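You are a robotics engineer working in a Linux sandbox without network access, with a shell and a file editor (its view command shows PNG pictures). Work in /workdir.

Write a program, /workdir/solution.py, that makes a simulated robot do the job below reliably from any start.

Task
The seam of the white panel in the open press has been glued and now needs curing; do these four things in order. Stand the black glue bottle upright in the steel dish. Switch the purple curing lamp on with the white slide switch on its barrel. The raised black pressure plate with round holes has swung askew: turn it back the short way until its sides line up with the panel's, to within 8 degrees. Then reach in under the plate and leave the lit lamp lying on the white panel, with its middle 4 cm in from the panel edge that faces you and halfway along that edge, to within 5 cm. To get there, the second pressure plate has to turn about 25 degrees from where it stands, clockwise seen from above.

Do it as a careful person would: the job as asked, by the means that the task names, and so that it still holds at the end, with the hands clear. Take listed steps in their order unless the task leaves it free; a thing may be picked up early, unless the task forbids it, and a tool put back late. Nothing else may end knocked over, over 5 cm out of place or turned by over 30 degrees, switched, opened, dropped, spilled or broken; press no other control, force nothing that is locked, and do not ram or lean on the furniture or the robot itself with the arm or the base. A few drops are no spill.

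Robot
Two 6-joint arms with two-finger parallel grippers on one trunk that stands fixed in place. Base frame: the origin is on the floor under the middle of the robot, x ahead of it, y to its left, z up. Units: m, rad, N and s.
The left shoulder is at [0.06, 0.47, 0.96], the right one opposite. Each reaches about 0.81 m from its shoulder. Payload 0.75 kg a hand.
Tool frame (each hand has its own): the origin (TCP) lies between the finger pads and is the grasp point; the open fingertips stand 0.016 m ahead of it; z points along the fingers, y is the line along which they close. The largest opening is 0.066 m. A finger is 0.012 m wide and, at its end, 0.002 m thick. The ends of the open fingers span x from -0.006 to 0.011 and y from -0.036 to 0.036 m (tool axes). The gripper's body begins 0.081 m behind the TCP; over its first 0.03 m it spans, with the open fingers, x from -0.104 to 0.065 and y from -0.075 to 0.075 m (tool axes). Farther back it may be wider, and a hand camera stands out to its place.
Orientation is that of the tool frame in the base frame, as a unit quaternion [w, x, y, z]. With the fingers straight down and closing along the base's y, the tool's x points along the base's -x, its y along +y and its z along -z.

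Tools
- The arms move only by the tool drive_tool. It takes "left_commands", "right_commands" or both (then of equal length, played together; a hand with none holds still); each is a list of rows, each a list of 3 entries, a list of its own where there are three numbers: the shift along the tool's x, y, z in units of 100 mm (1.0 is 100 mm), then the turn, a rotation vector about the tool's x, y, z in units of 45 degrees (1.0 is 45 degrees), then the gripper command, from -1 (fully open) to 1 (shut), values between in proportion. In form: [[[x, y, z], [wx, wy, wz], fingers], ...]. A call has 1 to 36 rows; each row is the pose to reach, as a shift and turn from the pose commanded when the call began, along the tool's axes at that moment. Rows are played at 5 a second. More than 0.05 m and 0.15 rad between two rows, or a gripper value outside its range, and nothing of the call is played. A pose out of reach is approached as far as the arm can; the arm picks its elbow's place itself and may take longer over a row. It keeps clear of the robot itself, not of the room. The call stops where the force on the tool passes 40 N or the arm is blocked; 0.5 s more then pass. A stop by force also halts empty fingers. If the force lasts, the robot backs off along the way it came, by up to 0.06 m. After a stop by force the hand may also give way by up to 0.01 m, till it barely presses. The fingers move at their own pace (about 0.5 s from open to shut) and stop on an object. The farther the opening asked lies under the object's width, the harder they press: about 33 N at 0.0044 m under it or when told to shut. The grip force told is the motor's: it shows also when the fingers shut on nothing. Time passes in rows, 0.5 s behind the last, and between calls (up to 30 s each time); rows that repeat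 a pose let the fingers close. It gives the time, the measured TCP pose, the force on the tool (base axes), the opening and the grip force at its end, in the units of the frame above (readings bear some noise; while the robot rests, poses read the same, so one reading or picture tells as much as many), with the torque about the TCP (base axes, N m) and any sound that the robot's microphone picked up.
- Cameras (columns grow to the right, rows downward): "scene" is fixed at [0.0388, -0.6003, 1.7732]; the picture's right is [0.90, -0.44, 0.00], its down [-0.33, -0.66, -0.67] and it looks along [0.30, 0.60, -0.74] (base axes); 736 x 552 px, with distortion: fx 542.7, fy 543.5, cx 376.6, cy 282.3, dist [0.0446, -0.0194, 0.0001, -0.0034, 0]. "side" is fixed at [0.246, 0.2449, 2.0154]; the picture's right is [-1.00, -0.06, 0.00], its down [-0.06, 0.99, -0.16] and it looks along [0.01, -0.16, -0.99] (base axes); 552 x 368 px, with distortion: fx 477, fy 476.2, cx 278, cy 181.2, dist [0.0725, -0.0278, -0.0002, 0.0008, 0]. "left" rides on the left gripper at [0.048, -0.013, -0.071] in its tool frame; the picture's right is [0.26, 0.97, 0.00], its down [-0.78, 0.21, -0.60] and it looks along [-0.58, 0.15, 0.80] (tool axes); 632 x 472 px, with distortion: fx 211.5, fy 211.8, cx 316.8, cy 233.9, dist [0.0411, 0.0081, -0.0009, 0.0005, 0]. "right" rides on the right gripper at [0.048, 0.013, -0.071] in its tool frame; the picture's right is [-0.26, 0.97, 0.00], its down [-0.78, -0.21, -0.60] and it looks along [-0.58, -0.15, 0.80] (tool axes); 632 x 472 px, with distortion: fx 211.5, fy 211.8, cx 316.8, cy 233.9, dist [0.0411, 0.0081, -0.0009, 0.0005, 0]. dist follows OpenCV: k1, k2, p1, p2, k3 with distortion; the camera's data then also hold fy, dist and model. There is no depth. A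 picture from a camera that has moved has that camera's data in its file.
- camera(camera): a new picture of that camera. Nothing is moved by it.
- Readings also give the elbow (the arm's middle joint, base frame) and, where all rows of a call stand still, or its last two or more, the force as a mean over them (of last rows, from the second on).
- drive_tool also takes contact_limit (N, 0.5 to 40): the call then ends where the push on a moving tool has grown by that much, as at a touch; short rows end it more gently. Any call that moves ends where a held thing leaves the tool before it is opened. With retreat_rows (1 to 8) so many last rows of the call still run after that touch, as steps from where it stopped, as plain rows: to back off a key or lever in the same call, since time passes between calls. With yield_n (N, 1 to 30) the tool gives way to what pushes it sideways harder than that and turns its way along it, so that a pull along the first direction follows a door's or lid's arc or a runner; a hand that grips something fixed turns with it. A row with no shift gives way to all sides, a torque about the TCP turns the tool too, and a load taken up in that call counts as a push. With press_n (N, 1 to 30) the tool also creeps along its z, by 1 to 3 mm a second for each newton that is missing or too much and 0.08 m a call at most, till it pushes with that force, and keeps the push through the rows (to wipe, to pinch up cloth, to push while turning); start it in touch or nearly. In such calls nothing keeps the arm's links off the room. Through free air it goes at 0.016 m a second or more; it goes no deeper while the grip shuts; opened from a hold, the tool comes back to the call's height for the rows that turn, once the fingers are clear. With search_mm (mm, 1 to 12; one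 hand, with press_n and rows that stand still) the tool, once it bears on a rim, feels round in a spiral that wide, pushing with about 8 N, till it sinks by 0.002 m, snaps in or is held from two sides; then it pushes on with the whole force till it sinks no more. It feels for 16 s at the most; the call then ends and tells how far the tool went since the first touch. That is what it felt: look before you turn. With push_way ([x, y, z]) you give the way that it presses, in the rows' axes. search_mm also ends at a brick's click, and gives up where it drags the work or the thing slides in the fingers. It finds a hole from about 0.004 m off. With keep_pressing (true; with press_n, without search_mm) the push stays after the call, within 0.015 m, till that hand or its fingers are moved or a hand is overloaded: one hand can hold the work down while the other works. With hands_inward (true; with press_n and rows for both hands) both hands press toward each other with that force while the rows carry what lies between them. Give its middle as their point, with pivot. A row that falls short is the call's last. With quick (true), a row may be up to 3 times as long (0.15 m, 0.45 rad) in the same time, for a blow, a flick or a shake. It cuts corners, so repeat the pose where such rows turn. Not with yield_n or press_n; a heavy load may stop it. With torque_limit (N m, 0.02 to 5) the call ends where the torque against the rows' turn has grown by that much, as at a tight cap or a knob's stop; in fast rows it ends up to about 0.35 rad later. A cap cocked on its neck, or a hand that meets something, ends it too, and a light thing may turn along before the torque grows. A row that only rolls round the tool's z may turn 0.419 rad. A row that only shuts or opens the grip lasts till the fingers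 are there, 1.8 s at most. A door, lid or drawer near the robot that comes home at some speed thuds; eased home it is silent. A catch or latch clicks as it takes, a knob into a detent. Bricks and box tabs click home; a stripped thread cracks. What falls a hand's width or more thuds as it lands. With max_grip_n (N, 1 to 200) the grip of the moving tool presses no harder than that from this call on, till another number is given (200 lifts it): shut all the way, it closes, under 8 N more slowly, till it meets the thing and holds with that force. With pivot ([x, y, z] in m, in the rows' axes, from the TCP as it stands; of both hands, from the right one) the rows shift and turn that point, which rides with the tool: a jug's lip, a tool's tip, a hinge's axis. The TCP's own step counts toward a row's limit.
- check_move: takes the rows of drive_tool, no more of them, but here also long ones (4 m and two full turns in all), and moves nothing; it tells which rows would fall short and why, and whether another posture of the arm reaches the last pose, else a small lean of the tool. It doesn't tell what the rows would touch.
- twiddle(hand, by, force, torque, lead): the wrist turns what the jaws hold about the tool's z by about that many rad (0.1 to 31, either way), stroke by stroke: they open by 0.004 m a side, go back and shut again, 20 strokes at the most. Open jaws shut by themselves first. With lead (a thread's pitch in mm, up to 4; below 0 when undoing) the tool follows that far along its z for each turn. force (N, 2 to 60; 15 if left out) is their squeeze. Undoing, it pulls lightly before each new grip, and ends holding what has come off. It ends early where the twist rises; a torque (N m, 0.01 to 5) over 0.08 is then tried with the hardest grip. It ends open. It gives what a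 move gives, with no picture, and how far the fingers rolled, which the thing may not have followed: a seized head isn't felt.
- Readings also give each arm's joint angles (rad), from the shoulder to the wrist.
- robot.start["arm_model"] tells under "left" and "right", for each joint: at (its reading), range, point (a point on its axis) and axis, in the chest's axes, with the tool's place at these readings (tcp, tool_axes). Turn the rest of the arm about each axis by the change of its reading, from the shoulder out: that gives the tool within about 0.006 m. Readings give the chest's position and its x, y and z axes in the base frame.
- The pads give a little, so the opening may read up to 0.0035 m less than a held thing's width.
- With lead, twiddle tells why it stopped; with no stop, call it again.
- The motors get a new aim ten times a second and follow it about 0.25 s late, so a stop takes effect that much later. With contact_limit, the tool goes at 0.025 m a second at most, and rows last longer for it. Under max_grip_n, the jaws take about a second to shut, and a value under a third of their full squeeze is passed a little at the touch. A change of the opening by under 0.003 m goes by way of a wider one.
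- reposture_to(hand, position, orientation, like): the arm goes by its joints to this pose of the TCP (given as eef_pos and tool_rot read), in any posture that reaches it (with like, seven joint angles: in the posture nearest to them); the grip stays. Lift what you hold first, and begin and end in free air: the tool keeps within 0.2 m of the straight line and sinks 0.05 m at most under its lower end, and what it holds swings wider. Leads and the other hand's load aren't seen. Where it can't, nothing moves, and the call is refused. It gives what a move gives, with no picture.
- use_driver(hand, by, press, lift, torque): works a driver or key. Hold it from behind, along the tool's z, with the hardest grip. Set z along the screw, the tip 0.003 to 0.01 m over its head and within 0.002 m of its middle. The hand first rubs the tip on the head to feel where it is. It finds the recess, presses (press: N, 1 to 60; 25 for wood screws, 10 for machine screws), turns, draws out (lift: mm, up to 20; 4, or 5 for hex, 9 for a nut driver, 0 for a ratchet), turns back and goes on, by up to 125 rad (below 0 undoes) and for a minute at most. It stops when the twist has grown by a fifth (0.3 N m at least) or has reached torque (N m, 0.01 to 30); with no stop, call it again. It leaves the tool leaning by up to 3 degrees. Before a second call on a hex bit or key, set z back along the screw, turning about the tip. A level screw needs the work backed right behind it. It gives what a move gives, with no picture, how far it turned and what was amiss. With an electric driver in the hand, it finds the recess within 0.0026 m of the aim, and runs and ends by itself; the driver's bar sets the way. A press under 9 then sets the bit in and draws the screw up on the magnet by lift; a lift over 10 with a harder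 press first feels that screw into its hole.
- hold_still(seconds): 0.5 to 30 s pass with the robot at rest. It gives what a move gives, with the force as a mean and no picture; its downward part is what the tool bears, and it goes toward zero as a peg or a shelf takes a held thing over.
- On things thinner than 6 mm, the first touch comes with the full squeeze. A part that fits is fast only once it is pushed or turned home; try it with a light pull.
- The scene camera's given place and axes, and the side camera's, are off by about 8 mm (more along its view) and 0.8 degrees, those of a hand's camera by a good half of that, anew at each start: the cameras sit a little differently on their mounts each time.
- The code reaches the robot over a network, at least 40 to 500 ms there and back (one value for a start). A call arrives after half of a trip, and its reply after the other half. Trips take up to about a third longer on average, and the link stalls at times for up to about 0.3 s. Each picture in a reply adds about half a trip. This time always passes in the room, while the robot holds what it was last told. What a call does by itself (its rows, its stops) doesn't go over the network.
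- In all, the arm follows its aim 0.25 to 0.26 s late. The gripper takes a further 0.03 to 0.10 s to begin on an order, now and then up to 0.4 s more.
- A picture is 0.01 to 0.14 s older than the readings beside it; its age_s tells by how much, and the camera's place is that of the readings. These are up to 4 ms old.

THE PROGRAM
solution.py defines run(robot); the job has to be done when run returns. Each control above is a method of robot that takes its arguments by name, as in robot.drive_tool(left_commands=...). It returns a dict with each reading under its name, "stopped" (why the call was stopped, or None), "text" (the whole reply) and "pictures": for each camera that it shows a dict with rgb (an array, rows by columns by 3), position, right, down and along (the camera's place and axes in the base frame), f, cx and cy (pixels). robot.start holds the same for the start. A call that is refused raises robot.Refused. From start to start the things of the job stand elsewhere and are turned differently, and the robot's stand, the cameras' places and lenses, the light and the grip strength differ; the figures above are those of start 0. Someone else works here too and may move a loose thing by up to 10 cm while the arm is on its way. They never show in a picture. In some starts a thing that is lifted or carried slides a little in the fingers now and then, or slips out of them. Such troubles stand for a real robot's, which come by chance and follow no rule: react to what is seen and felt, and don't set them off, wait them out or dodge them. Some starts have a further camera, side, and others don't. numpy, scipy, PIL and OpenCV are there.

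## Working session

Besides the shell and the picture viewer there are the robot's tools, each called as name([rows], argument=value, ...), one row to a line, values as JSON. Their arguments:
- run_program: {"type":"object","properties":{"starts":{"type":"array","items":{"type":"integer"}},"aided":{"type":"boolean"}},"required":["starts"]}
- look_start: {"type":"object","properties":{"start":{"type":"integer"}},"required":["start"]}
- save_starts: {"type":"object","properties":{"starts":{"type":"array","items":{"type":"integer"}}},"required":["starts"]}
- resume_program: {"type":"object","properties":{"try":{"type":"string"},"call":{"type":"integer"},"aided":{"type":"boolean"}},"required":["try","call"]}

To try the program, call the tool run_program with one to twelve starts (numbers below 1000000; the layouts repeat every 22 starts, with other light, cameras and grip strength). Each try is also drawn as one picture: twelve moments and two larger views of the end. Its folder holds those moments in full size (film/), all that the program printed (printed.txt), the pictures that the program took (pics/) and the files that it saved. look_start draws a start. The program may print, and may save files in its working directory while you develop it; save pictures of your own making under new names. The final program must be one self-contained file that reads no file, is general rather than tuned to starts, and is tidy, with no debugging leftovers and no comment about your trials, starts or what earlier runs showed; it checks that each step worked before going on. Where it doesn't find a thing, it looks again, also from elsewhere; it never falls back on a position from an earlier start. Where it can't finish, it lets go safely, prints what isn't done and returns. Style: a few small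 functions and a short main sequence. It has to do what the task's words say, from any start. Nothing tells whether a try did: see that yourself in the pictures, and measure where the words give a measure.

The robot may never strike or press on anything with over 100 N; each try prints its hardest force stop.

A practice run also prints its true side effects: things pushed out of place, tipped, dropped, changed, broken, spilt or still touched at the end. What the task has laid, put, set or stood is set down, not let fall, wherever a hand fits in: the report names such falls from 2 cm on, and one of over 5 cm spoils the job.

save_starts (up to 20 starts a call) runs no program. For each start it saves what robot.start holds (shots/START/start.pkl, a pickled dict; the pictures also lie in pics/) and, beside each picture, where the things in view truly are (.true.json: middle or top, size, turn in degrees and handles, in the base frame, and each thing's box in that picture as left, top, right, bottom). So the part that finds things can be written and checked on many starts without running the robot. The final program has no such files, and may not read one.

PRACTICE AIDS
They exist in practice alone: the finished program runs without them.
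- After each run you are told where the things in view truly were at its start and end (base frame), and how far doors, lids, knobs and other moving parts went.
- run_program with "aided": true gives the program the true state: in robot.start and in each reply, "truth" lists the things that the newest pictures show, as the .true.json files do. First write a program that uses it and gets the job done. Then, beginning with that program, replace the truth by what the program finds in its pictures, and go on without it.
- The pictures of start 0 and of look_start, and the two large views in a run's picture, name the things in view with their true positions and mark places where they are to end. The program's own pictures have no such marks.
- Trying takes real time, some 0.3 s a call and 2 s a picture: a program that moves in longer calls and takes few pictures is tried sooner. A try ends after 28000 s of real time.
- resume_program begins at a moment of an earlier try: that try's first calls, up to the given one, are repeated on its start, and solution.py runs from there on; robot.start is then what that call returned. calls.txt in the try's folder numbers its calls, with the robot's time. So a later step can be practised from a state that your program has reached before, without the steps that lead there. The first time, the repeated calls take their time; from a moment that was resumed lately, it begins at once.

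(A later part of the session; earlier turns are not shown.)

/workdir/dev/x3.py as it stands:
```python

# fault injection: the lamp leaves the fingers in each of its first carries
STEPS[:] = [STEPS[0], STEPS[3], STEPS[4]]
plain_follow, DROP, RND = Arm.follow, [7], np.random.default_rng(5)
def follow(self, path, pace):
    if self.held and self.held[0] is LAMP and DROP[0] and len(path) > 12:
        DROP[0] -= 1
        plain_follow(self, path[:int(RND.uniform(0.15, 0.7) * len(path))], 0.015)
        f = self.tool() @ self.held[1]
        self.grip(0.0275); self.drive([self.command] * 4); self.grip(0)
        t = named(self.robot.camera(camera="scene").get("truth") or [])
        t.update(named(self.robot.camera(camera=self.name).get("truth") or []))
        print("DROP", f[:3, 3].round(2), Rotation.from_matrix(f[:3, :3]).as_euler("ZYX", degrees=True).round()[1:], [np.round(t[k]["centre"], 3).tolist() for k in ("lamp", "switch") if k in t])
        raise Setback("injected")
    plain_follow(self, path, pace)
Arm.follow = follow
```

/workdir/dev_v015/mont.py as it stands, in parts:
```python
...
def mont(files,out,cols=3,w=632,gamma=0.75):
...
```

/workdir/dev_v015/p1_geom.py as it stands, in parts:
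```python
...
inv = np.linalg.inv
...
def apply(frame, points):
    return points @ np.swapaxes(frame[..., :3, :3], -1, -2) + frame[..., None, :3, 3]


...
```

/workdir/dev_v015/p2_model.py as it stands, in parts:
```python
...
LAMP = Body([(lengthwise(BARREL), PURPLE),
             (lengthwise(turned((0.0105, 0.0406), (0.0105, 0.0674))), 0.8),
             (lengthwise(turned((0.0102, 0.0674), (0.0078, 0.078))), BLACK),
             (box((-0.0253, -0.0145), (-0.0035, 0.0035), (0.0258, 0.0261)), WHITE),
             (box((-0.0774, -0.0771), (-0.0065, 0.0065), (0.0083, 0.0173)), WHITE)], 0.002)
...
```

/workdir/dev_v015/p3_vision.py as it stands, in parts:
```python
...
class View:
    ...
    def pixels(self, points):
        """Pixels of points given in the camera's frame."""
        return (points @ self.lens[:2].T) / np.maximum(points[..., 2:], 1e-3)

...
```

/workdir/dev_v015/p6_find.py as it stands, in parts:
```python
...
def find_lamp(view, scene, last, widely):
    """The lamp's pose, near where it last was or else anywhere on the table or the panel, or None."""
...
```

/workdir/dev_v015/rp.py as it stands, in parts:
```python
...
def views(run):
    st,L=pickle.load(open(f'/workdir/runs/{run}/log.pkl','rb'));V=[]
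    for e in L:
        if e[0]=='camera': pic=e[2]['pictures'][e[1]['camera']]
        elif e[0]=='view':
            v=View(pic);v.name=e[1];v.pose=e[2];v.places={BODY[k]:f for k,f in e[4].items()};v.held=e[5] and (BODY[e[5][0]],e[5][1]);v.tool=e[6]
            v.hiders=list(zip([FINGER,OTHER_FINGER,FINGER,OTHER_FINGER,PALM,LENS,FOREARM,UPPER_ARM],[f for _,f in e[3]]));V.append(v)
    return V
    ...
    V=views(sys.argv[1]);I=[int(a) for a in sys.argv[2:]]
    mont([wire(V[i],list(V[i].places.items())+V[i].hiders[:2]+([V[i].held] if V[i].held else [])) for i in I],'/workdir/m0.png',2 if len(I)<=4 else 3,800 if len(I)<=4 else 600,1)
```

run_program(starts=[8,15,4], aided=true)

```text
start 8: the program ran to its end; ended at 353 s after 193 calls; force stops 0; side effects: none; picture: runs/016_start8/film.png
truly, at the start (base frame, m): glue bottle middle [0.242, 0.088, 0.861], turned 178.0 degrees; kitting dish middle [0.303, 0.298, 0.821], turned -83.0 degrees; curing lamp switch middle [0.313, -0.056, 0.83], slid to 0.0 (shut 0.0, open 0.008); second pressure plate middle [0.504, -0.007, 1.109], turned to 25.0 degrees (shut 0.0, open 360.0); curing lamp middle [0.307, -0.062, 0.813], turned 47.0 degrees; finished cover panel middle [0.504, -0.007, 0.981], turned 0.0 degrees; second full-turn button middle [0.532, 0.469, 1.223], slid to -0.0 (shut 0.0, open 0.004); second speed switch middle [0.54, 0.554, 1.227], turned to 90.0 degrees (shut 0.0, open 90.0); second zero button middle [0.532, 0.639, 1.223], slid to -0.0 (shut 0.0, open 0.004); second front lifting shoe middle [0.504, -0.147, 0.968], slid to -0.0 (shut 0.0, open 0.022); second back lifting shoe middle [0.504, 0.133, 0.968], slid to -0.0 (shut 0.0, open 0.022)
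truly, at the end (base frame, m): glue bottle middle [0.242, 0.088, 0.861], turned 178.0 degrees; kitting dish middle [0.303, 0.298, 0.821], turned -83.0 degrees; curing lamp switch middle [0.307, -0.051, 0.813], slid to 0.008 (shut 0.0, open 0.008); second pressure plate middle [0.504, -0.007, 1.109], turned to 0.5 degrees (shut 0.0, open 360.0); curing lamp middle [0.33, -0.05, 0.813], turned 137.0 degrees; finished cover panel middle [0.504, -0.007, 0.981], turned 0.0 degrees; second full-turn button middle [0.532, 0.469, 1.223], slid to -0.0 (shut 0.0, open 0.004); second speed switch middle [0.54, 0.554, 1.227], turned to 90.0 degrees (shut 0.0, open 90.0); lid middle [0.242, 0.088, 0.918], turned 178.0 degrees; second front lifting shoe middle [0.504, -0.147, 0.968], slid to -0.0 (shut 0.0, open 0.022); second back lifting shoe middle [0.504, 0.133, 0.968], slid to -0.0 (shut 0.0, open 0.022); second zero button middle [0.532, 0.639, 1.223], slid to -0.0 (shut 0.0, open 0.004); second left lifting shoe middle [0.364, -0.007, 0.968], slid to -0.0 (shut 0.0, open 0.022); second press ram middle [0.502, -0.007, 1.217], slid to 0.11 (shut -0.008, open 0.11)
truly, parts that move: curing lamp switch slides from 0 (shut) to 8 (open) mm: 0 at the start, 0 to 8 on the way, 8 at the end; second pressure plate turns from 0 (shut) to 360 (open) degrees: 25 at the start, 0.5 to 25 on the way, 0.5 at the end; second full-turn button slides from 0 (shut) to 4 (open) mm: -0 at the start, -0 to -0 on the way, -0 at the end; second speed switch turns from 0 (shut) to 90 (open) degrees: 90 at the start, 90 to 90 on the way, 90 at the end; second zero button slides from 0 (shut) to 4 (open) mm: -0 at the start, -0 to -0 on the way, -0 at the end; second front lifting shoe slides from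 0 (shut) to 22 (open) mm: -0 at the start, -0 to -0 on the way, -0 at the end; second back lifting shoe slides from 0 (shut) to 22 (open) mm: -0 at the start, -0 to -0 on the way, -0 at the end; second left lifting shoe slides from 0 (shut) to 22 (open) mm: -0 at the start, -0 to -0 on the way, -0 at the end
Setback: the thing has been moved.
solution.py:1117: UserWarning: Gimbal lock detected. Setting third angle to zero since it is not possible to uniquely determine all angles.
  debug("plan", arm, worth, frame @ grips.before[index], goal)
DROP [-0.21 -0.18  0.81] [-0. -0.] [[0.287, -0.187, 0.813], [0.29, -0.179, 0.83]]
Setback: injected.
DROP [-0.23 -0.19  0.8 ] [1. 0.] [[0.277, -0.199, 0.813], [0.278, -0.191, 0.83]]
Setback: the right arm was stopped: stopped in row 22 (right hand): the held thing left the tool; the commanded pose is now the measured one.
DROP [-0.24 -0.1   0.9 ] [1. 4.] [[0.272, -0.105, 0.813], [0.271, -0.097, 0.83]]
Setback: injected.
DROP [-0.24 -0.09  0.85] [1. 2.] [[0.307, -0.065, 0.813], [0.289, -0.068, 0.813]]
Setback: injected.
Setback: the fingers missed.
Setback: the fingers missed.
Setback: the fingers missed.
Setback: the fingers missed.
Setback: the fingers missed.
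Not done: laying the lamp on the panel

start 15: the program ran to its end; ended at 345 s after 215 calls; force stops 0; side effects: uv lamp was dropped, not set down; picture: runs/016_start15/film.png
truly, at the start (base frame, m): glue bottle middle [0.247, 0.172, 0.861], turned -144.0 degrees; kitting dish middle [0.416, 0.306, 0.821], turned 103.0 degrees; curing lamp switch middle [0.304, -0.088, 0.83], slid to 0.0 (shut 0.0, open 0.008); second pressure plate middle [0.504, -0.007, 1.109], turned to 25.0 degrees (shut 0.0, open 360.0); curing lamp middle [0.31, -0.093, 0.813], turned 140.0 degrees; finished cover panel middle [0.504, -0.007, 0.981], turned 0.0 degrees; lid middle [0.247, 0.172, 0.918], turned -144.0 degrees; second front lifting shoe middle [0.504, -0.147, 0.968], slid to -0.0 (shut 0.0, open 0.022); second back lifting shoe middle [0.504, 0.133, 0.968], slid to -0.0 (shut 0.0, open 0.022)
truly, at the end (base frame, m): glue bottle middle [0.247, 0.172, 0.861], turned -144.0 degrees; kitting dish middle [0.416, 0.306, 0.821], turned 103.0 degrees; curing lamp switch middle [0.414, -0.023, 0.999], slid to 0.0 (shut 0.0, open 0.008); second pressure plate middle [0.504, -0.007, 1.109], turned to 0.8 degrees (shut 0.0, open 360.0); curing lamp middle [0.406, -0.006, 0.999], turned 1.0 degrees; finished cover panel middle [0.504, -0.007, 0.981], turned 0.0 degrees; lid middle [0.247, 0.172, 0.918], turned -144.0 degrees; second front lifting shoe middle [0.504, -0.147, 0.968], slid to -0.0 (shut 0.0, open 0.022); second back lifting shoe middle [0.504, 0.133, 0.968], slid to -0.0 (shut 0.0, open 0.022); second left lifting shoe middle [0.364, -0.007, 0.968], slid to -0.0 (shut 0.0, open 0.022); second press ram middle [0.502, -0.007, 1.217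], slid to 0.11 (shut -0.008, open 0.11)
truly, parts that move: curing lamp switch slides from 0 (shut) to 8 (open) mm: 0 at the start, 0 to 0 on the way, 0 at the end; second pressure plate turns from 0 (shut) to 360 (open) degrees: 25 at the start, 0.8 to 25 on the way, 0.8 at the end; second front lifting shoe slides from 0 (shut) to 22 (open) mm: -0 at the start, -0 to -0 on the way, -0 at the end; second back lifting shoe slides from 0 (shut) to 22 (open) mm: -0 at the start, -0 to -0 on the way, -0 at the end; second left lifting shoe slides from 0 (shut) to 22 (open) mm: -0 at the start, -0 to -0 on the way, -0 at the end; second press ram slides from -8 (shut) to 110 (open) mm: 110 at the start, 110 to 110 on the way, 110 at the end; second turntable turns from 0 (shut) to 360 (open) degrees: 0 at the start, 0 to 0 on the way, -0 at the end; second right lifting shoe slides from 0 (shut) to 22 (open) mm: -0 at the start, -0 to -0 on the way, -0 at the end
DROP [-0.24 -0.17  0.97] [-49.  -8.] [[0.327, -0.095, 0.813], [0.333, -0.089, 0.83]]
Setback: injected.
DROP [-0.2  -0.22  1.02] [ 49. -23.] [[0.318, -0.133, 0.813], [0.302, -0.124, 0.813]]
Setback: injected.
DROP [-0.22 -0.17  0.84] [-13.  -0.] [[0.295, -0.164, 0.813], [0.278, -0.159, 0.813]]
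Setback: injected.
DROP [-0.21 -0.16  0.81] [-2.  1.] [[0.292, -0.16, 0.813], [0.273, -0.159, 0.813]]
Setback: injected.
DROP [-0.21 -0.16  0.8 ] [-1.  1.] [[0.289, -0.161, 0.813], [0.271, -0.161, 0.813]]
DROP [-0.22 -0.17  0.81] [-2. -0.] [[0.283, -0.178, 0.813], [0.265, -0.182, 0.813]]
Setback: injected.
DROP [-0.22 -0.14  0.89] [4. 1.] [[0.292, -0.143, 0.813], [0.279, -0.156, 0.813]]
Setback: injected.

start 4: the program ran to its end; ended at 437 s after 269 calls; force stops 0; side effects: uv lamp was dropped, not set down; picture: runs/016_start4/film.png
truly, at the start (base frame, m): glue bottle middle [0.282, 0.119, 0.861], turned -72.0 degrees; kitting dish middle [0.44, 0.221, 0.821], turned 156.0 degrees; curing lamp switch middle [0.349, -0.088, 0.83], slid to 0.0 (shut 0.0, open 0.008); second pressure plate middle [0.504, -0.007, 1.109], turned to 25.0 degrees (shut 0.0, open 360.0); curing lamp middle [0.354, -0.081, 0.813], turned -126.0 degrees; finished cover panel middle [0.504, -0.007, 0.981], turned 0.0 degrees; lid middle [0.282, 0.119, 0.918], turned -72.0 degrees; second front lifting shoe middle [0.504, -0.147, 0.968], slid to -0.0 (shut 0.0, open 0.022); second back lifting shoe middle [0.504, 0.133, 0.968], slid to -0.0 (shut 0.0, open 0.022)
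truly, at the end (base frame, m): glue bottle middle [0.282, 0.119, 0.861], turned -72.0 degrees; kitting dish middle [0.44, 0.221, 0.821], turned 156.0 degrees; curing lamp switch middle [0.411, 0.015, 0.999], slid to 0.0 (shut 0.0, open 0.008); second pressure plate middle [0.504, -0.007, 1.109], turned to 1.9 degrees (shut 0.0, open 360.0); curing lamp middle [0.403, -0.002, 0.999], turned 1.0 degrees; finished cover panel middle [0.504, -0.007, 0.981], turned 0.0 degrees; lid middle [0.282, 0.119, 0.918], turned -72.0 degrees; second front lifting shoe middle [0.504, -0.147, 0.968], slid to -0.0 (shut 0.0, open 0.022); second back lifting shoe middle [0.504, 0.133, 0.968], slid to -0.0 (shut 0.0, open 0.022); second left lifting shoe middle [0.364, -0.007, 0.968], slid to -0.0 (shut 0.0, open 0.022); second press ram middle [0.502, -0.007, 1.217], slid to 0.11 (shut -0.008, open 0.11)
truly, parts that move: curing lamp switch slides from 0 (shut) to 8 (open) mm: 0 at the start, 0 to 0.1 on the way, 0 at the end; second pressure plate turns from 0 (shut) to 360 (open) degrees: 25 at the start, 1.9 to 25 on the way, 1.9 at the end; second front lifting shoe slides from 0 (shut) to 22 (open) mm: -0 at the start, -0 to -0 on the way, -0 at the end; second back lifting shoe slides from 0 (shut) to 22 (open) mm: -0 at the start, -0 to -0 on the way, -0 at the end; second left lifting shoe slides from 0 (shut) to 22 (open) mm: -0 at the start, -0 to -0 on the way, -0 at the end; second press ram slides from -8 (shut) to 110 (open) mm: 110 at the start, 110 to 110 on the way, 110 at the end; second turntable turns from 0 (shut) to 360 (open) degrees: 0 at the start, 0 to 0 on the way, -0 at the end
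DROP [-0.24 -0.19  0.86] [-53.  -9.] [[0.27, -0.188, 0.813], [0.274, -0.181, 0.83]]
Setback: injected.
solution.py:1117: UserWarning: Gimbal lock detected. Setting third angle to zero since it is not possible to uniquely determine all angles.
  debug("plan", arm, worth, frame @ grips.before[index], goal)
DROP [-0.23 -0.19  0.81] [-0. -0.] [[0.273, -0.195, 0.813], [0.274, -0.187, 0.83]]
Setback: injected.
DROP [-0.25 -0.15  0.93] [11.  1.] [[0.23, -0.154, 0.813], [0.23, -0.146, 0.83]]
Setback: injected.
DROP [-0.26 -0.13  0.95] [2. 0.] [[0.256, -0.155, 0.813], [0.254, -0.147, 0.83]]
Setback: injected.
DROP [-0.25 -0.14  0.83] [6. 4.] [[0.249, -0.145, 0.813], [0.247, -0.137, 0.83]]
Setback: injected.
DROP [-0.25 -0.13  0.86] [14.  7.] [[0.226, -0.134, 0.813], [0.211, -0.123, 0.813]]
Setback: injected.
DROP [-0.26 -0.17  0.81] [-1. -0.] [[0.245, -0.171, 0.813], [0.23, -0.16, 0.813]]
Setback: injected.
```

```bash
cd /workdir/dev; export OMP_NUM_THREADS=1 OPENBLAS_NUM_THREADS=1; for s in 8 15 4; do echo == $s; grep "^look\|seen lamp\|DROP\|^grip\|Setback" ../runs/016_start$s/say.txt | awk '/^look/{n=$2} /seen lamp/{printf "%s ", n} /DROP/{printf "| D "} /^grip/{printf "g%s ", $2} END{print ""}'; done
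cat > t21.py <<'E'
from rp import *
ims=[]
for a in sys.argv[1:]:
    run,idx=a.split(':');V=views(run)
    for i in map(int,idx.split(',')):
        v=V[i];sc=[it for it in v.places.items() if it[0] is not LAMP]+v.hiders
        f=find_lamp(v,sc,v.places.get(LAMP),True)
        if f is None: continue
        P=apply(inv(v.pose)@f,np.array([0,0,.013]));c=v.pixels(P)[0];r=max(30,.085*v.lens[0,0]/P[0,2])
        M=np.array([[150/r,0,150-c[0]*150/r],[0,150/r,150-c[1]*150/r]])
        im=cv2.warpAffine((255*np.clip(v.rgb/1.1,0,1)**.55).astype(np.uint8),M,(300,300),flags=cv2.INTER_CUBIC)
        m=cv2.warpAffine(v.purple,M,(300,300));cs,_=cv2.findContours((m>.5).astype(np.uint8),cv2.RETR_LIST,cv2.CHAIN_APPROX_NONE);cv2.drawContours(im,cs,-1,(0,255,0),1)
        cv2.putText(im,f'{run[9:]}:{i}',(40,14),0,.5,(255,0,0));ims.append(im)
mont(ims,'/workdir/m0.png',5,300,1)
E
```

```text
== 8
4 5 6 7 8 9 g0.0266 | D | D 12 13 14 g0.0255 17 18 19 g0.0255 | D 22 23 24 g0.0256 | D 27 28 29 g0.0323 30 31 32 g0.0324 33 34 35 g0.0324 36 37 38 g0.0324 39 40 41 g0.0325 
== 15
0 1 3 5 6 7 g0.0254 | D 10 11 12 g0.0254 | D 15 16 17 g0.0254 | D 20 21 22 g0.0212 | D | D 25 26 27 g0.0254 | D 32 33 34 g0.0254 | D 37 38 39 g0.0254 44 
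== 4
1 5 7 g0.0264 | D 10 12 g0.0256 | D 17 18 19 g0.0256 | D 22 23 24 g0.0256 | D 27 28 29 g0.0256 | D 32 33 34 g0.0256 | D 37 38 39 g0.0256 | D 44 45 46 g0.0256 50 51 52 g0.0256 58 
```

```bash
cd /workdir; ls; ls dev; cat dev/build.sh; wc -l dev/p*.py
```

```text
dev
dev_v010
dev_v011
dev_v015
m0.png
m1.png
pics
runs
shots
solution.py
start0
tab.py
ba.pkl
ba.py
ba2.pkl
ba2.py
bfit.py
build.sh
bx.py
data.py
dbg.py
dl.py
dv.py
ed.py
efit.py
el.npy
el.py
ev.py
f1.py
f2.py
fing.pkl
fl.py
fr.py
g1.py
h1.pkl
h1.py
h2.pkl
h2.py
h3.py
h4.pkl
h4.py
h5.py
h6.py
kin.py
kin0.py
kin1.py
lay.py
lfit.py
mfit.py
mock.py
mont.py
o1.py
o2.py
o3.py
o4.py
p1_geom.py
p2_model.py
p3_vision.py
p4_kin.py
p5_arm.py
p6_find.py
p7_task.py
rl.py
rp.py
s1.txt
s2.txt
sim.py
sw.py
t1.py
t10.py
t11.py
t12.py
t13.py
t14.py
t15.py
t16.py
t17.py
t18.py
t19.py
t2.py
t20.py
t21.py
t3.py
t3p.py
t4.py
t5.py
t5p.py
t6.py
t7.py
t7p.py
t8.py
t9.py
tap.py
tcam.py
tri.py
vis.py
x1.py
x2.py
x3.py
#!/bin/sh
cd /workdir/dev; cat p1_geom.py p2_model.py p3_vision.py p4_kin.py p5_arm.py p6_find.py p7_task.py dbg.py tap.py "$@" > ../solution.py
  125 dev/p1_geom.py
   79 dev/p2_model.py
  156 dev/p3_vision.py
   51 dev/p4_kin.py
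  304 dev/p5_arm.py
  213 dev/p6_find.py
  531 dev/p7_task.py
 1459 total
```

```bash
cd /workdir; cat dev/p1_geom.py dev/p2_model.py dev/p3_vision.py
```

```text
"""Put the glue bottle in the dish, light the lamp, square the plate, lay the lamp on the panel.

The workplace is modelled as convex bodies. Their outlines are fitted to the camera pictures to
find the things and the true pose of each hand, and the same bodies keep the moves clear.
"""
import itertools
from contextlib import suppress

import cv2
import numpy as np
from scipy.linalg import block_diag
from scipy.signal import fftconvolve
from scipy.sparse.csgraph import dijkstra
from scipy.spatial import ConvexHull
from scipy.spatial.distance import cdist
from scipy.spatial.transform import Rotation

# ---------------------------------------------------------------- geometry

inv = np.linalg.inv
UP = np.array([0.0, 0.0, 1.0])
BLACK, GREY, WHITE, SHINY, PURPLE, UNKNOWN = 0.0, 0.55, 1.0, -1.0, -2.0, np.nan


def pose(shift=(0, 0, 0), turn=(0, 0, 0)):
    """A 4x4 pose from a shift and a rotation vector."""
    result = np.eye(4)
    result[:3, :3] = cv2.Rodrigues(np.array(turn, float))[0]
    result[:3, 3] = shift
    return result


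def small_pose(six):
    return pose(six[:3], six[3:6])


def pose_vector(frame):
    return np.r_[frame[:3, 3], Rotation.from_matrix(frame[:3, :3]).as_rotvec()]


def flat_pose(x, y, z=0.0, yaw=0.0):
    return pose((x, y, z), (0, 0, yaw))


def yaw_of(frame):
    return np.arctan2(frame[1, 0], frame[0, 0])


def apply(frame, points):
    return points @ np.swapaxes(frame[..., :3, :3], -1, -2) + frame[..., None, :3, 3]


def unit(vectors):
    return vectors / (np.linalg.norm(vectors, axis=-1, keepdims=True) + 1e-12)


def slopes(function, x):
    """The value of a vector function and its numerical Jacobian."""
    value = function(x)
    return value, np.stack([function(x + step) - value for step in 1e-5 * np.eye(len(x))], -1) / 1e-5


def box(xs, ys, zs, radius=0.0):
    """Corners of a box whose upright edges are rounded."""
    angles = np.radians(np.arange(0, 91, 22.5))
    return np.array([(xs[i] + (2 * i - 1) * radius * (np.cos(a) - 1), ys[j] + (2 * j - 1) * radius * (np.sin(a) - 1), z)
                     for i in (0, 1) for j in (0, 1) for a in angles for z in zs])


def square(half, zs, radius):
    return box((-half, half), (-half, half), zs, radius)


def turned(*rings, sides=20):
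    """Corners of a body of revolution about z, from (radius, z) rings."""
    angles = np.arange(sides) * 2 * np.pi / sides
    return np.array([(r * np.cos(a), r * np.sin(a), z) for r, z in rings for a in angles])


def thinned(points, cell):
    return points[np.unique(points // cell, axis=0, return_index=True)[1]]


class Body:
    """A rigid union of convex parts, each given as (corners, shade)."""

    def __init__(self, parts, spacing=0.004):
        self.parts, self.shades = parts, np.array([shade for _, shade in parts])
        self.bounds = [(corners.min(0), corners.max(0)) for corners, _ in parts]
        self.planes, edges = [], []
        for index, (corners, _) in enumerate(parts):
            hull = ConvexHull(corners)
            self.planes.append(np.unique(hull.equations.round(5), axis=0))
            for face, side in np.argwhere(hull.neighbors > np.arange(hull.nsimplex)[:, None]):
                normals = hull.equations[[face, hull.neighbors[face, side]], :3]
                a, b = corners[np.delete(hull.simplices[face], side)]
                count = int(np.ceil(np.linalg.norm(b - a) / spacing))
                if normals[0] @ normals[1] < 0.9999:
                    edges += [np.r_[a + (b - a) * (k + 0.5) / count, unit(b - a), normals.ravel(), index]
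                              for k in range(count)]
        self.points, self.tangents, self.normals_a, self.normals_b, part = np.split(np.array(edges), [3, 6, 9, 12], 1)
        self.part = part[:, 0].astype(int)
        self.skin = np.vstack([thinned(np.vstack([corners for corners, _ in parts]), 0.004), thinned(self.points, 0.016)])

    def cast(self, eye, rays):
        """Depth along each ray to the first part hit, and that part's index."""
        depths = []
        for planes in self.planes:
            facing = planes[:, :3] @ rays.T
            reach = -(planes @ np.r_[eye, 1])[:, None] / (facing + 1e-12)
            enter, leave = np.where(facing < 0, reach, 0).max(0), np.where(facing < 0, np.inf, reach).min(0)
            depths.append(np.where(enter < leave, enter, np.inf))
        return np.min(depths, 0), np.argmin(depths, 0)

    def distance(self, points, enough):
        """Distance of each point from the body (a lower bound, capped at `enough`)."""
        result = np.full(len(points), enough)
        x, y, z = points.T.copy()
        for planes, (low, high) in zip(self.planes, self.bounds):
            low, high = low - enough, high + enough
            near = np.flatnonzero((x > low[0]) & (x < high[0]) & (y > low[1]) & (y < high[1]) & (z > low[2]) & (z < high[2]))
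            if len(near):
                result[near] = np.minimum(result[near], (planes[:, :3] @ points[near].T + planes[:, 3:]).max(0))
        return result


# ---------------------------------------------------------------- shapes of the workplace and the robot

TABLE_Z, TABLE_EDGE, PANEL_Z, PANEL_HALF = 0.8, -0.2841, 0.986, 0.1383
DISH_FLOOR, DISH_RIM = 0.012, 0.042
PLATE_Z, PLATE_HALF, PLATE_TOUCH = 1.1074, 0.1411, 0.1495
SWITCH_OFF, SWITCH_TRAVEL, SWITCH_TOP = 0.008, 0.008, 0.033


def around(corners):
    """A part and its copies a quarter turn apart."""
    return [apply(flat_pose(0, 0, 0, k * np.pi / 2), corners) for k in range(4)]


def lengthwise(corners):
    """A part made about z, laid along the lamp's axis."""
    return apply(pose((0, 0, 0.013), (0, np.pi / 2, 0)), corners)


STAND = Body([(box((-0.24, 0.177), (-0.602, 0.602), (0.772, 0.8364)), BLACK),
              (box((-0.22, -0.16), (-0.04, 0.04), (0.838, 1.9)), UNKNOWN)]
             + [(turned((0.11, 0.8364), (0.07, 0.9), sides=10) + [0.06, y, 0], UNKNOWN) for y in (-0.47, 0.47)], 0.01)

PRESS = Body(
    [(box((TABLE_EDGE, 0.2937), (-0.4217, 0.4431), (0.795, TABLE_Z)), WHITE),
     (box((-0.275, 0.28), (-0.41, 0.43), (0.0, 0.79)), GREY),
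     (square(PANEL_HALF, (0.978, PANEL_Z), 0.0224), WHITE),
     (square(0.1587, (0.9594, 0.9764), 0.029), BLACK),
     (box((-0.085, 0.09), (-0.088, 0.092), (TABLE_Z, 0.816)), WHITE),
     (box((-0.0832, 0.085), (-0.082, 0.0912), (0.818, 0.85)), BLACK),
     (turned((0.095, 0.85), (0.095, 0.9), (0.08, 0.9594)), UNKNOWN),
     (box((-0.1, -0.06), (-0.1, -0.06), (0.81, 0.9)), UNKNOWN),
     (box((-0.045, 0.06), (-0.33, -0.085), (0.81, 0.895)), UNKNOWN),
     (np.r_[box((-0.105, -0.06), (-0.315, -0.255), (0.8, 0.9)), box((-0.06, -0.02), (-0.345, -0.29), (0.94, 0.98))], UNKNOWN),
     (np.r_[box((-0.06, -0.02), (-0.345, -0.29), (0.94, 0.98)), box((0.08, 0.12), (-0.4, -0.32), (1.0, 1.12))], UNKNOWN),
     (box((0.08, 0.2), (0.365, 0.43), (0.8, 1.2)), UNKNOWN),
     (box((0.08, 0.2), (-0.42, -0.35), (0.8, 1.2)), UNKNOWN),
     (box((0.065, 0.22), (-0.43, 0.48), (1.19, 1.24)), UNKNOWN),
     (square(0.05, (1.118, 1.245), 0.05), UNKNOWN),
     (box((-0.085, 0.2), (-0.09, 0.115), (1.24, 1.8)), UNKNOWN),
     (box((-0.1, -0.015), (0.505, 0.605), (0.0, 1.3)), UNKNOWN),
     (np.array([(x, y, z) for x, z in ((-0.1, 1.325), (-0.035, 1.36), (0.1, 1.11), (0.0, 1.11)) for y in (0.405, 0.73)]), UNKNOWN)]
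    + [(corners, UNKNOWN) for corners in around(box((-0.158, -0.112), (-0.023, 0.023), (0.895, 0.95)))]
    + [(corners, UNKNOWN) for corners in around(box((-0.161, -0.11), (-0.036, 0.036), (0.946, 0.9594)))], 0.006)

PLATE = Body([(square(PLATE_HALF, (PLATE_Z - 0.01, PLATE_Z + 0.01), 0.0196), BLACK)], 0.006)
SOLID = {PLATE: Body([(square(PLATE_TOUCH, (PLATE_Z - 0.01, PLATE_Z + 0.012), 0.01), UNKNOWN)], 0.02)}

BOTTLE = Body([(turned((0.02, 0), (0.023, 0.003), (0.023, 0.0177), sides=24), BLACK),
               (turned((0.023, 0.0177), (0.023, 0.0705), sides=24), SHINY),
               (turned((0.023, 0.0705), (0.023, 0.0798), (0.02, 0.0874), (0.012, 0.1005), sides=24), BLACK),
               (turned((0.0138, 0.1005), (0.0138, 0.106)), 0.8),
               (turned((0.0138, 0.106), (0.0135, 0.123)), WHITE)], 0.003)

DISH_WALL = turned((0.063, 0), (0.066, 0), (0.071, DISH_RIM), (0.076, DISH_RIM), sides=10).reshape(4, 10, 3)
DISH = Body([(turned((0.066, 0), (0.066, DISH_FLOOR), sides=10), SHINY)]
            + [(DISH_WALL[:, [k - 1, k]].reshape(8, 3), SHINY) for k in range(10)], 0.02)

BARREL = np.r_[square(0.0128, (-0.0737, 0.0378), 0.005), square(0.0118, [-0.0761], 0.0043), square(0.0096, (-0.0771, 0.0406), 0.0027)]
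LAMP = Body([(lengthwise(BARREL), PURPLE),
             (lengthwise(turned((0.0105, 0.0406), (0.0105, 0.0674))), 0.8),
             (lengthwise(turned((0.0102, 0.0674), (0.0078, 0.078))), BLACK),
             (box((-0.0253, -0.0145), (-0.0035, 0.0035), (0.0258, 0.0261)), WHITE),
             (box((-0.0774, -0.0771), (-0.0065, 0.0065), (0.0083, 0.0173)), WHITE)], 0.002)
SWITCH = Body([(box((-0.0062, 0.0062), (-0.0044, 0.0044), (0.026, SWITCH_TOP)), WHITE)], 0.002)

FINGER = Body([(np.array([(x, y, 0.016) for x in (-0.0017, 0.0079) for y in (0, 0.003)]
                         + [(0.014, 0.0159, -0.014), (0.014, 0.003, -0.014), (-0.0124, 0.003, -0.014), (-0.008, 0.012, -0.014)]), BLACK),
               (np.r_[box((-0.0124, 0.014), (0.001, 0.016), (-0.015, -0.014)), box((-0.022, 0.026), (0.002, 0.036), (-0.05, -0.045)),
                      box((-0.025, 0.02), (0.002, 0.04), (-0.081, -0.08))], UNKNOWN)], 0.002)
OTHER_FINGER = Body([(corners * [1, -1, 1], shade) for corners, shade in FINGER.parts], 0.002)

PALM = Body([(box((-0.034, 0.034), (-0.075, 0.075), (-0.106, -0.081), 0.015), UNKNOWN),
             (box((-0.028, 0.028), (-0.03, 0.03), (-0.22, -0.106)), UNKNOWN),
             (box((-0.104, -0.028), (-0.023, 0.023), (-0.135, -0.088)), UNKNOWN)], 0.014)
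LENS = Body([(box((0.03, 0.065), (-0.028, 0.028), (-0.095, -0.063)), UNKNOWN)], 0.014)
FOREARM = Body([(box((-0.04, 0.32), (-0.03, 0.03), (-0.03, 0.03)), UNKNOWN)], 0.02)
UPPER_ARM = Body([(np.r_[box((-0.03, 0.03), (-0.03, 0.03), (0.0, 0.01)), box((-0.02, 0.09), (-0.045, 0.045), (0.28, 0.33))], UNKNOWN)], 0.03)


# ---------------------------------------------------------------- vision


class View:
    """An undistorted picture with its camera's pose. `layers` stacks its brightness on an image that is dark where it is purple."""

    def __init__(self, picture):
        lens = np.array([[picture["f"], 0, picture["cx"]], [0, picture.get("fy", picture["f"]), picture["cy"]], [0, 0, 1]])
        distortion = np.array(picture.get("dist", np.zeros(5)), float)
        self.size = picture["rgb"].shape[1::-1]
        self.lens = cv2.getOptimalNewCameraMatrix(lens, distortion, self.size, 0)[0]
        rgb = cv2.undistort(np.ascontiguousarray(picture["rgb"]), lens, distortion, None, self.lens).astype(np.float32)
        self.rgb = rgb / np.percentile(rgb.reshape(-1, 3), 96, axis=0).astype(np.float32)
        self.grey = cv2.GaussianBlur(np.sqrt(self.rgb.mean(2)), (0, 0), 0.7)
        red, green, blue = cv2.split(cv2.GaussianBlur(self.rgb, (0, 0), 1))
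        self.purple = ((blue > 1.35 * green + 0.02) & (red > 0.85 * green)).astype(np.float32)
        self.layers = np.vstack([self.grey, 1.5 * np.minimum(green - blue, 0.03)])
        self.pose = np.eye(4)
        self.pose[:3] = np.c_[picture["right"], picture["down"], picture["along"], picture["position"]]
        self.gradients = {}

    def pixels(self, points):
        """Pixels of points given in the camera's frame."""
        return (points @ self.lens[:2].T) / np.maximum(points[..., 2:], 1e-3)

    def rays(self, pixels):
        return np.c_[pixels, np.ones(len(pixels))] @ inv(self.lens).T

    def shows(self, pixels, border=3):
        return ((pixels > border) & (pixels < np.subtract(self.size, border + 1))).all(-1)

    def gradient(self, blur):
        """Gradient of the layers at a scale, its length saturating at 1."""
        if blur not in self.gradients:
            smooth = cv2.GaussianBlur(self.layers, (0, 0), blur)
            raw = np.dstack([cv2.Sobel(smooth, -1, 1, 0), cv2.Sobel(smooth, -1, 0, 1)]) * blur * 0.3
            self.gradients[blur] = raw / np.sqrt((raw ** 2).sum(2, keepdims=True) + 0.01)
        return self.gradients[blur]


def sample(image, pixels):
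    """Image values at a two-dimensional array of pixels."""
    return cv2.remap(image, pixels.astype(np.float32), None, cv2.INTER_LINEAR)


def first_hits(scene, rays):
    """Depth, shade and identity of what camera rays meet in a list of (body, pose in the camera's frame)."""
    depth, shade, label = np.full(len(rays), np.inf), np.full(len(rays), GREY), np.full(len(rays), -1)
    for index, (body, frame) in enumerate(scene):
        reach, part = body.cast(inv(frame)[:3, 3], rays @ frame[:3, :3])
        nearer = reach < depth
        depth[nearer], shade[nearer], label[nearer] = reach[nearer], body.shades[part[nearer]], 100 * index + part[nearer]
    return depth, shade, label


def outline(view, scene, used):
    """Visible silhouette points of the first `used` bodies: body index, point, picture normal, expected contrast, layer."""
    found = []
    for index, (body, frame) in enumerate(scene[:used]):
        to_eye = inv(frame)[:3, 3] - body.points
        rim = (body.normals_a * to_eye).sum(1) * (body.normals_b * to_eye).sum(1) < 0
        points = apply(frame, body.points)
        pixels = view.pixels(points)
        keep = np.flatnonzero(rim & view.shows(pixels) & (points[:, 2] > 0.01) & ~np.isnan(body.shades[body.part]))
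        keep = keep[np.unique(np.c_[pixels[keep] // 4, body.part[keep]], axis=0, return_index=True)[1]]
        along, out = (view.pixels(points[keep] + 1e-4 * way[keep] @ frame[:3, :3].T) - pixels[keep]
                      for way in (body.tangents, body.normals_a + body.normals_b))
        normals = unit(along[:, ::-1] * [1, -1])
        normals *= np.sign((normals * out).sum(1))[:, None]
        found.append((np.full(len(keep), index), body.points[keep], normals, pixels[keep], points[keep, 2], 100 * index + body.part[keep]))
    owner, points, normals, pixels, depth, label = map(np.concatenate, zip(*found))
    _, inner, seen = first_hits(scene, view.rays(pixels - 0.3 * normals))
    behind, outer, _ = first_hits(scene, view.rays(pixels + 2 * normals))
    tinted = (inner == PURPLE) != (outer == PURPLE)
    shiny = ((inner == SHINY) | (outer == SHINY)) & ~tinted
    keep = (seen == label) & (behind > depth - 0.02) & (tinted | ~np.isnan(outer) & (shiny | (abs(outer - inner) > 0.3)))
    return owner[keep], points[keep], normals[keep], np.where(shiny, 0, np.sign(np.nan_to_num(outer) - inner))[keep], tinted[keep]


class Match:
    """The outline that a parametrised scene shows in one view; `layout(x)` lists (body, pose in the camera's frame)."""

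    def __init__(self, view, layout, used, x):
        self.view = view
        owner, points, self.normals, self.contrast, layer = outline(view, layout(x), used)

        def placed(values):
            frames = np.array([frame for _, frame in layout(values)[:used]])[owner]
            return np.einsum("nij,nj->ni", frames[:, :3, :3], points) + frames[:, :3, 3]

        self.pixels, self.motion = slopes(lambda values: view.pixels(placed(values)), x)
        self.tolerance = 1 + 0.0005 * view.lens[0, 0] / placed(x)[:, 2]
        self.pixels[:, 1] += layer * view.size[1]
        self.across = np.einsum("ni,nij->nj", self.normals, self.motion)

    def scores(self, steps, blur):
        """How well the outline lies on the picture's edges after each of many parameter steps."""
        some = slice(None, None, 1 + len(self.pixels) // 200)
        moved = self.pixels[some] + (steps @ self.motion[some].reshape(-1, steps.shape[1]).T).reshape(len(steps), -1, 2)
        rise = np.einsum("kni,ni->kn", sample(self.view.gradient(blur), moved), self.normals[some].astype(np.float32))
        return (np.where(self.contrast[some] == 0, rise, np.maximum(rise * self.contrast[some], 0)) ** 2).sum(1)

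    def edges(self, step, reach):
        """Offset of the best edge along each normal within `reach` pixels, and its strength from 0 to 1."""
        offsets = np.arange(-reach - 1, reach + 1.1, 0.5)
        line = (self.pixels + self.motion @ step)[:, None] + offsets[:, None] * self.normals[:, None]
        sideways = self.normals[:, None, ::-1] * [1.5, -1.5]
        profile = sum(sample(self.view.layers, line + k * sideways) for k in (-1, 0, 1)) / 3
        rise, offsets = profile[:, 4:] - profile[:, :-4], offsets[2:-2]
        rise = np.where(self.contrast[:, None] == 0, abs(rise), rise * self.contrast[:, None])
        peaks = (rise[:, 1:-1] >= np.maximum(rise[:, :-2], rise[:, 2:])) * rise[:, 1:-1]
        best = np.argmax(peaks * np.exp(-0.5 * (offsets[1:-1] / reach) ** 2), 1)
        before, peak, after = (rise[np.arange(len(best)), best + k] for k in (0, 1, 2))
        between = np.clip(0.5 * (before - after) / np.minimum(before - 2 * peak + after, -1e-6), -1, 1)
        return offsets[best + 1] + 0.5 * between, np.clip((peaks[np.arange(len(best)), best] - 0.015) / 0.04, 0, 1)


def rough_fit(match, spread, effort=60):
    """Random search for the parameter step that lays the outline on the picture; gives step and score."""
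    if len(match.pixels) < 8:
        return np.zeros(len(spread)), 0.0
    random, root = np.random.default_rng(0), np.linalg.cholesky(spread)
    tries = random.normal(size=(100 * effort, len(spread))) * 1.2
    for blur, scatter in ((4, 0.3), (2.5, 0.15), (1.5, 0.07), (1.5, 0)):
        scores = match.scores(tries @ root.T, blur) - 0.5 * (tries ** 2).sum(1)
        best = tries[np.argsort(-scores)[:effort]]
        tries = np.vstack([best, np.repeat(best, 30, 0) + random.normal(size=(30 * effort, len(spread))) * scatter])
    return root @ best[0], scores.max()


def fine_fit(view, layout, used, x, prior, spread, reaches=(6, 4, 3)):
    """Robust least-squares fit of a scene's parameters to the edges in a view.

    Gives the parameters, their covariance, and the number and share of outline points found on an edge.
    """
    for reach in reaches:
        match, step = Match(view, layout, used, x), np.zeros(len(x))
        if not len(match.pixels):
            return x, spread, 0, 0.0
        for _ in range(3):
            offsets, strength = match.edges(step, reach)
            weighted = match.across.T * strength / (1 + (3 * offsets / reach) ** 2) ** 2 / (0.6 * reach) ** 2
            information = weighted @ match.across + inv(spread)
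            step += np.linalg.solve(information, weighted @ offsets + inv(spread) @ (prior - x - step))
        x = x + step
    found = strength * (abs(offsets) < match.tolerance)
    return x, inv(information), found.sum(), found.mean()


def search_fit(view, layout, used, prior, spread, effort=60):
    """A rough search, a narrower one and the fine fit."""
    x = prior
    for scale in (1, 1 / 9):
        x = x + rough_fit(Match(view, layout, used, x), spread * scale, effort)[0]
    return fine_fit(view, layout, used, x, prior, spread, (6, 4, 3, 3))
```

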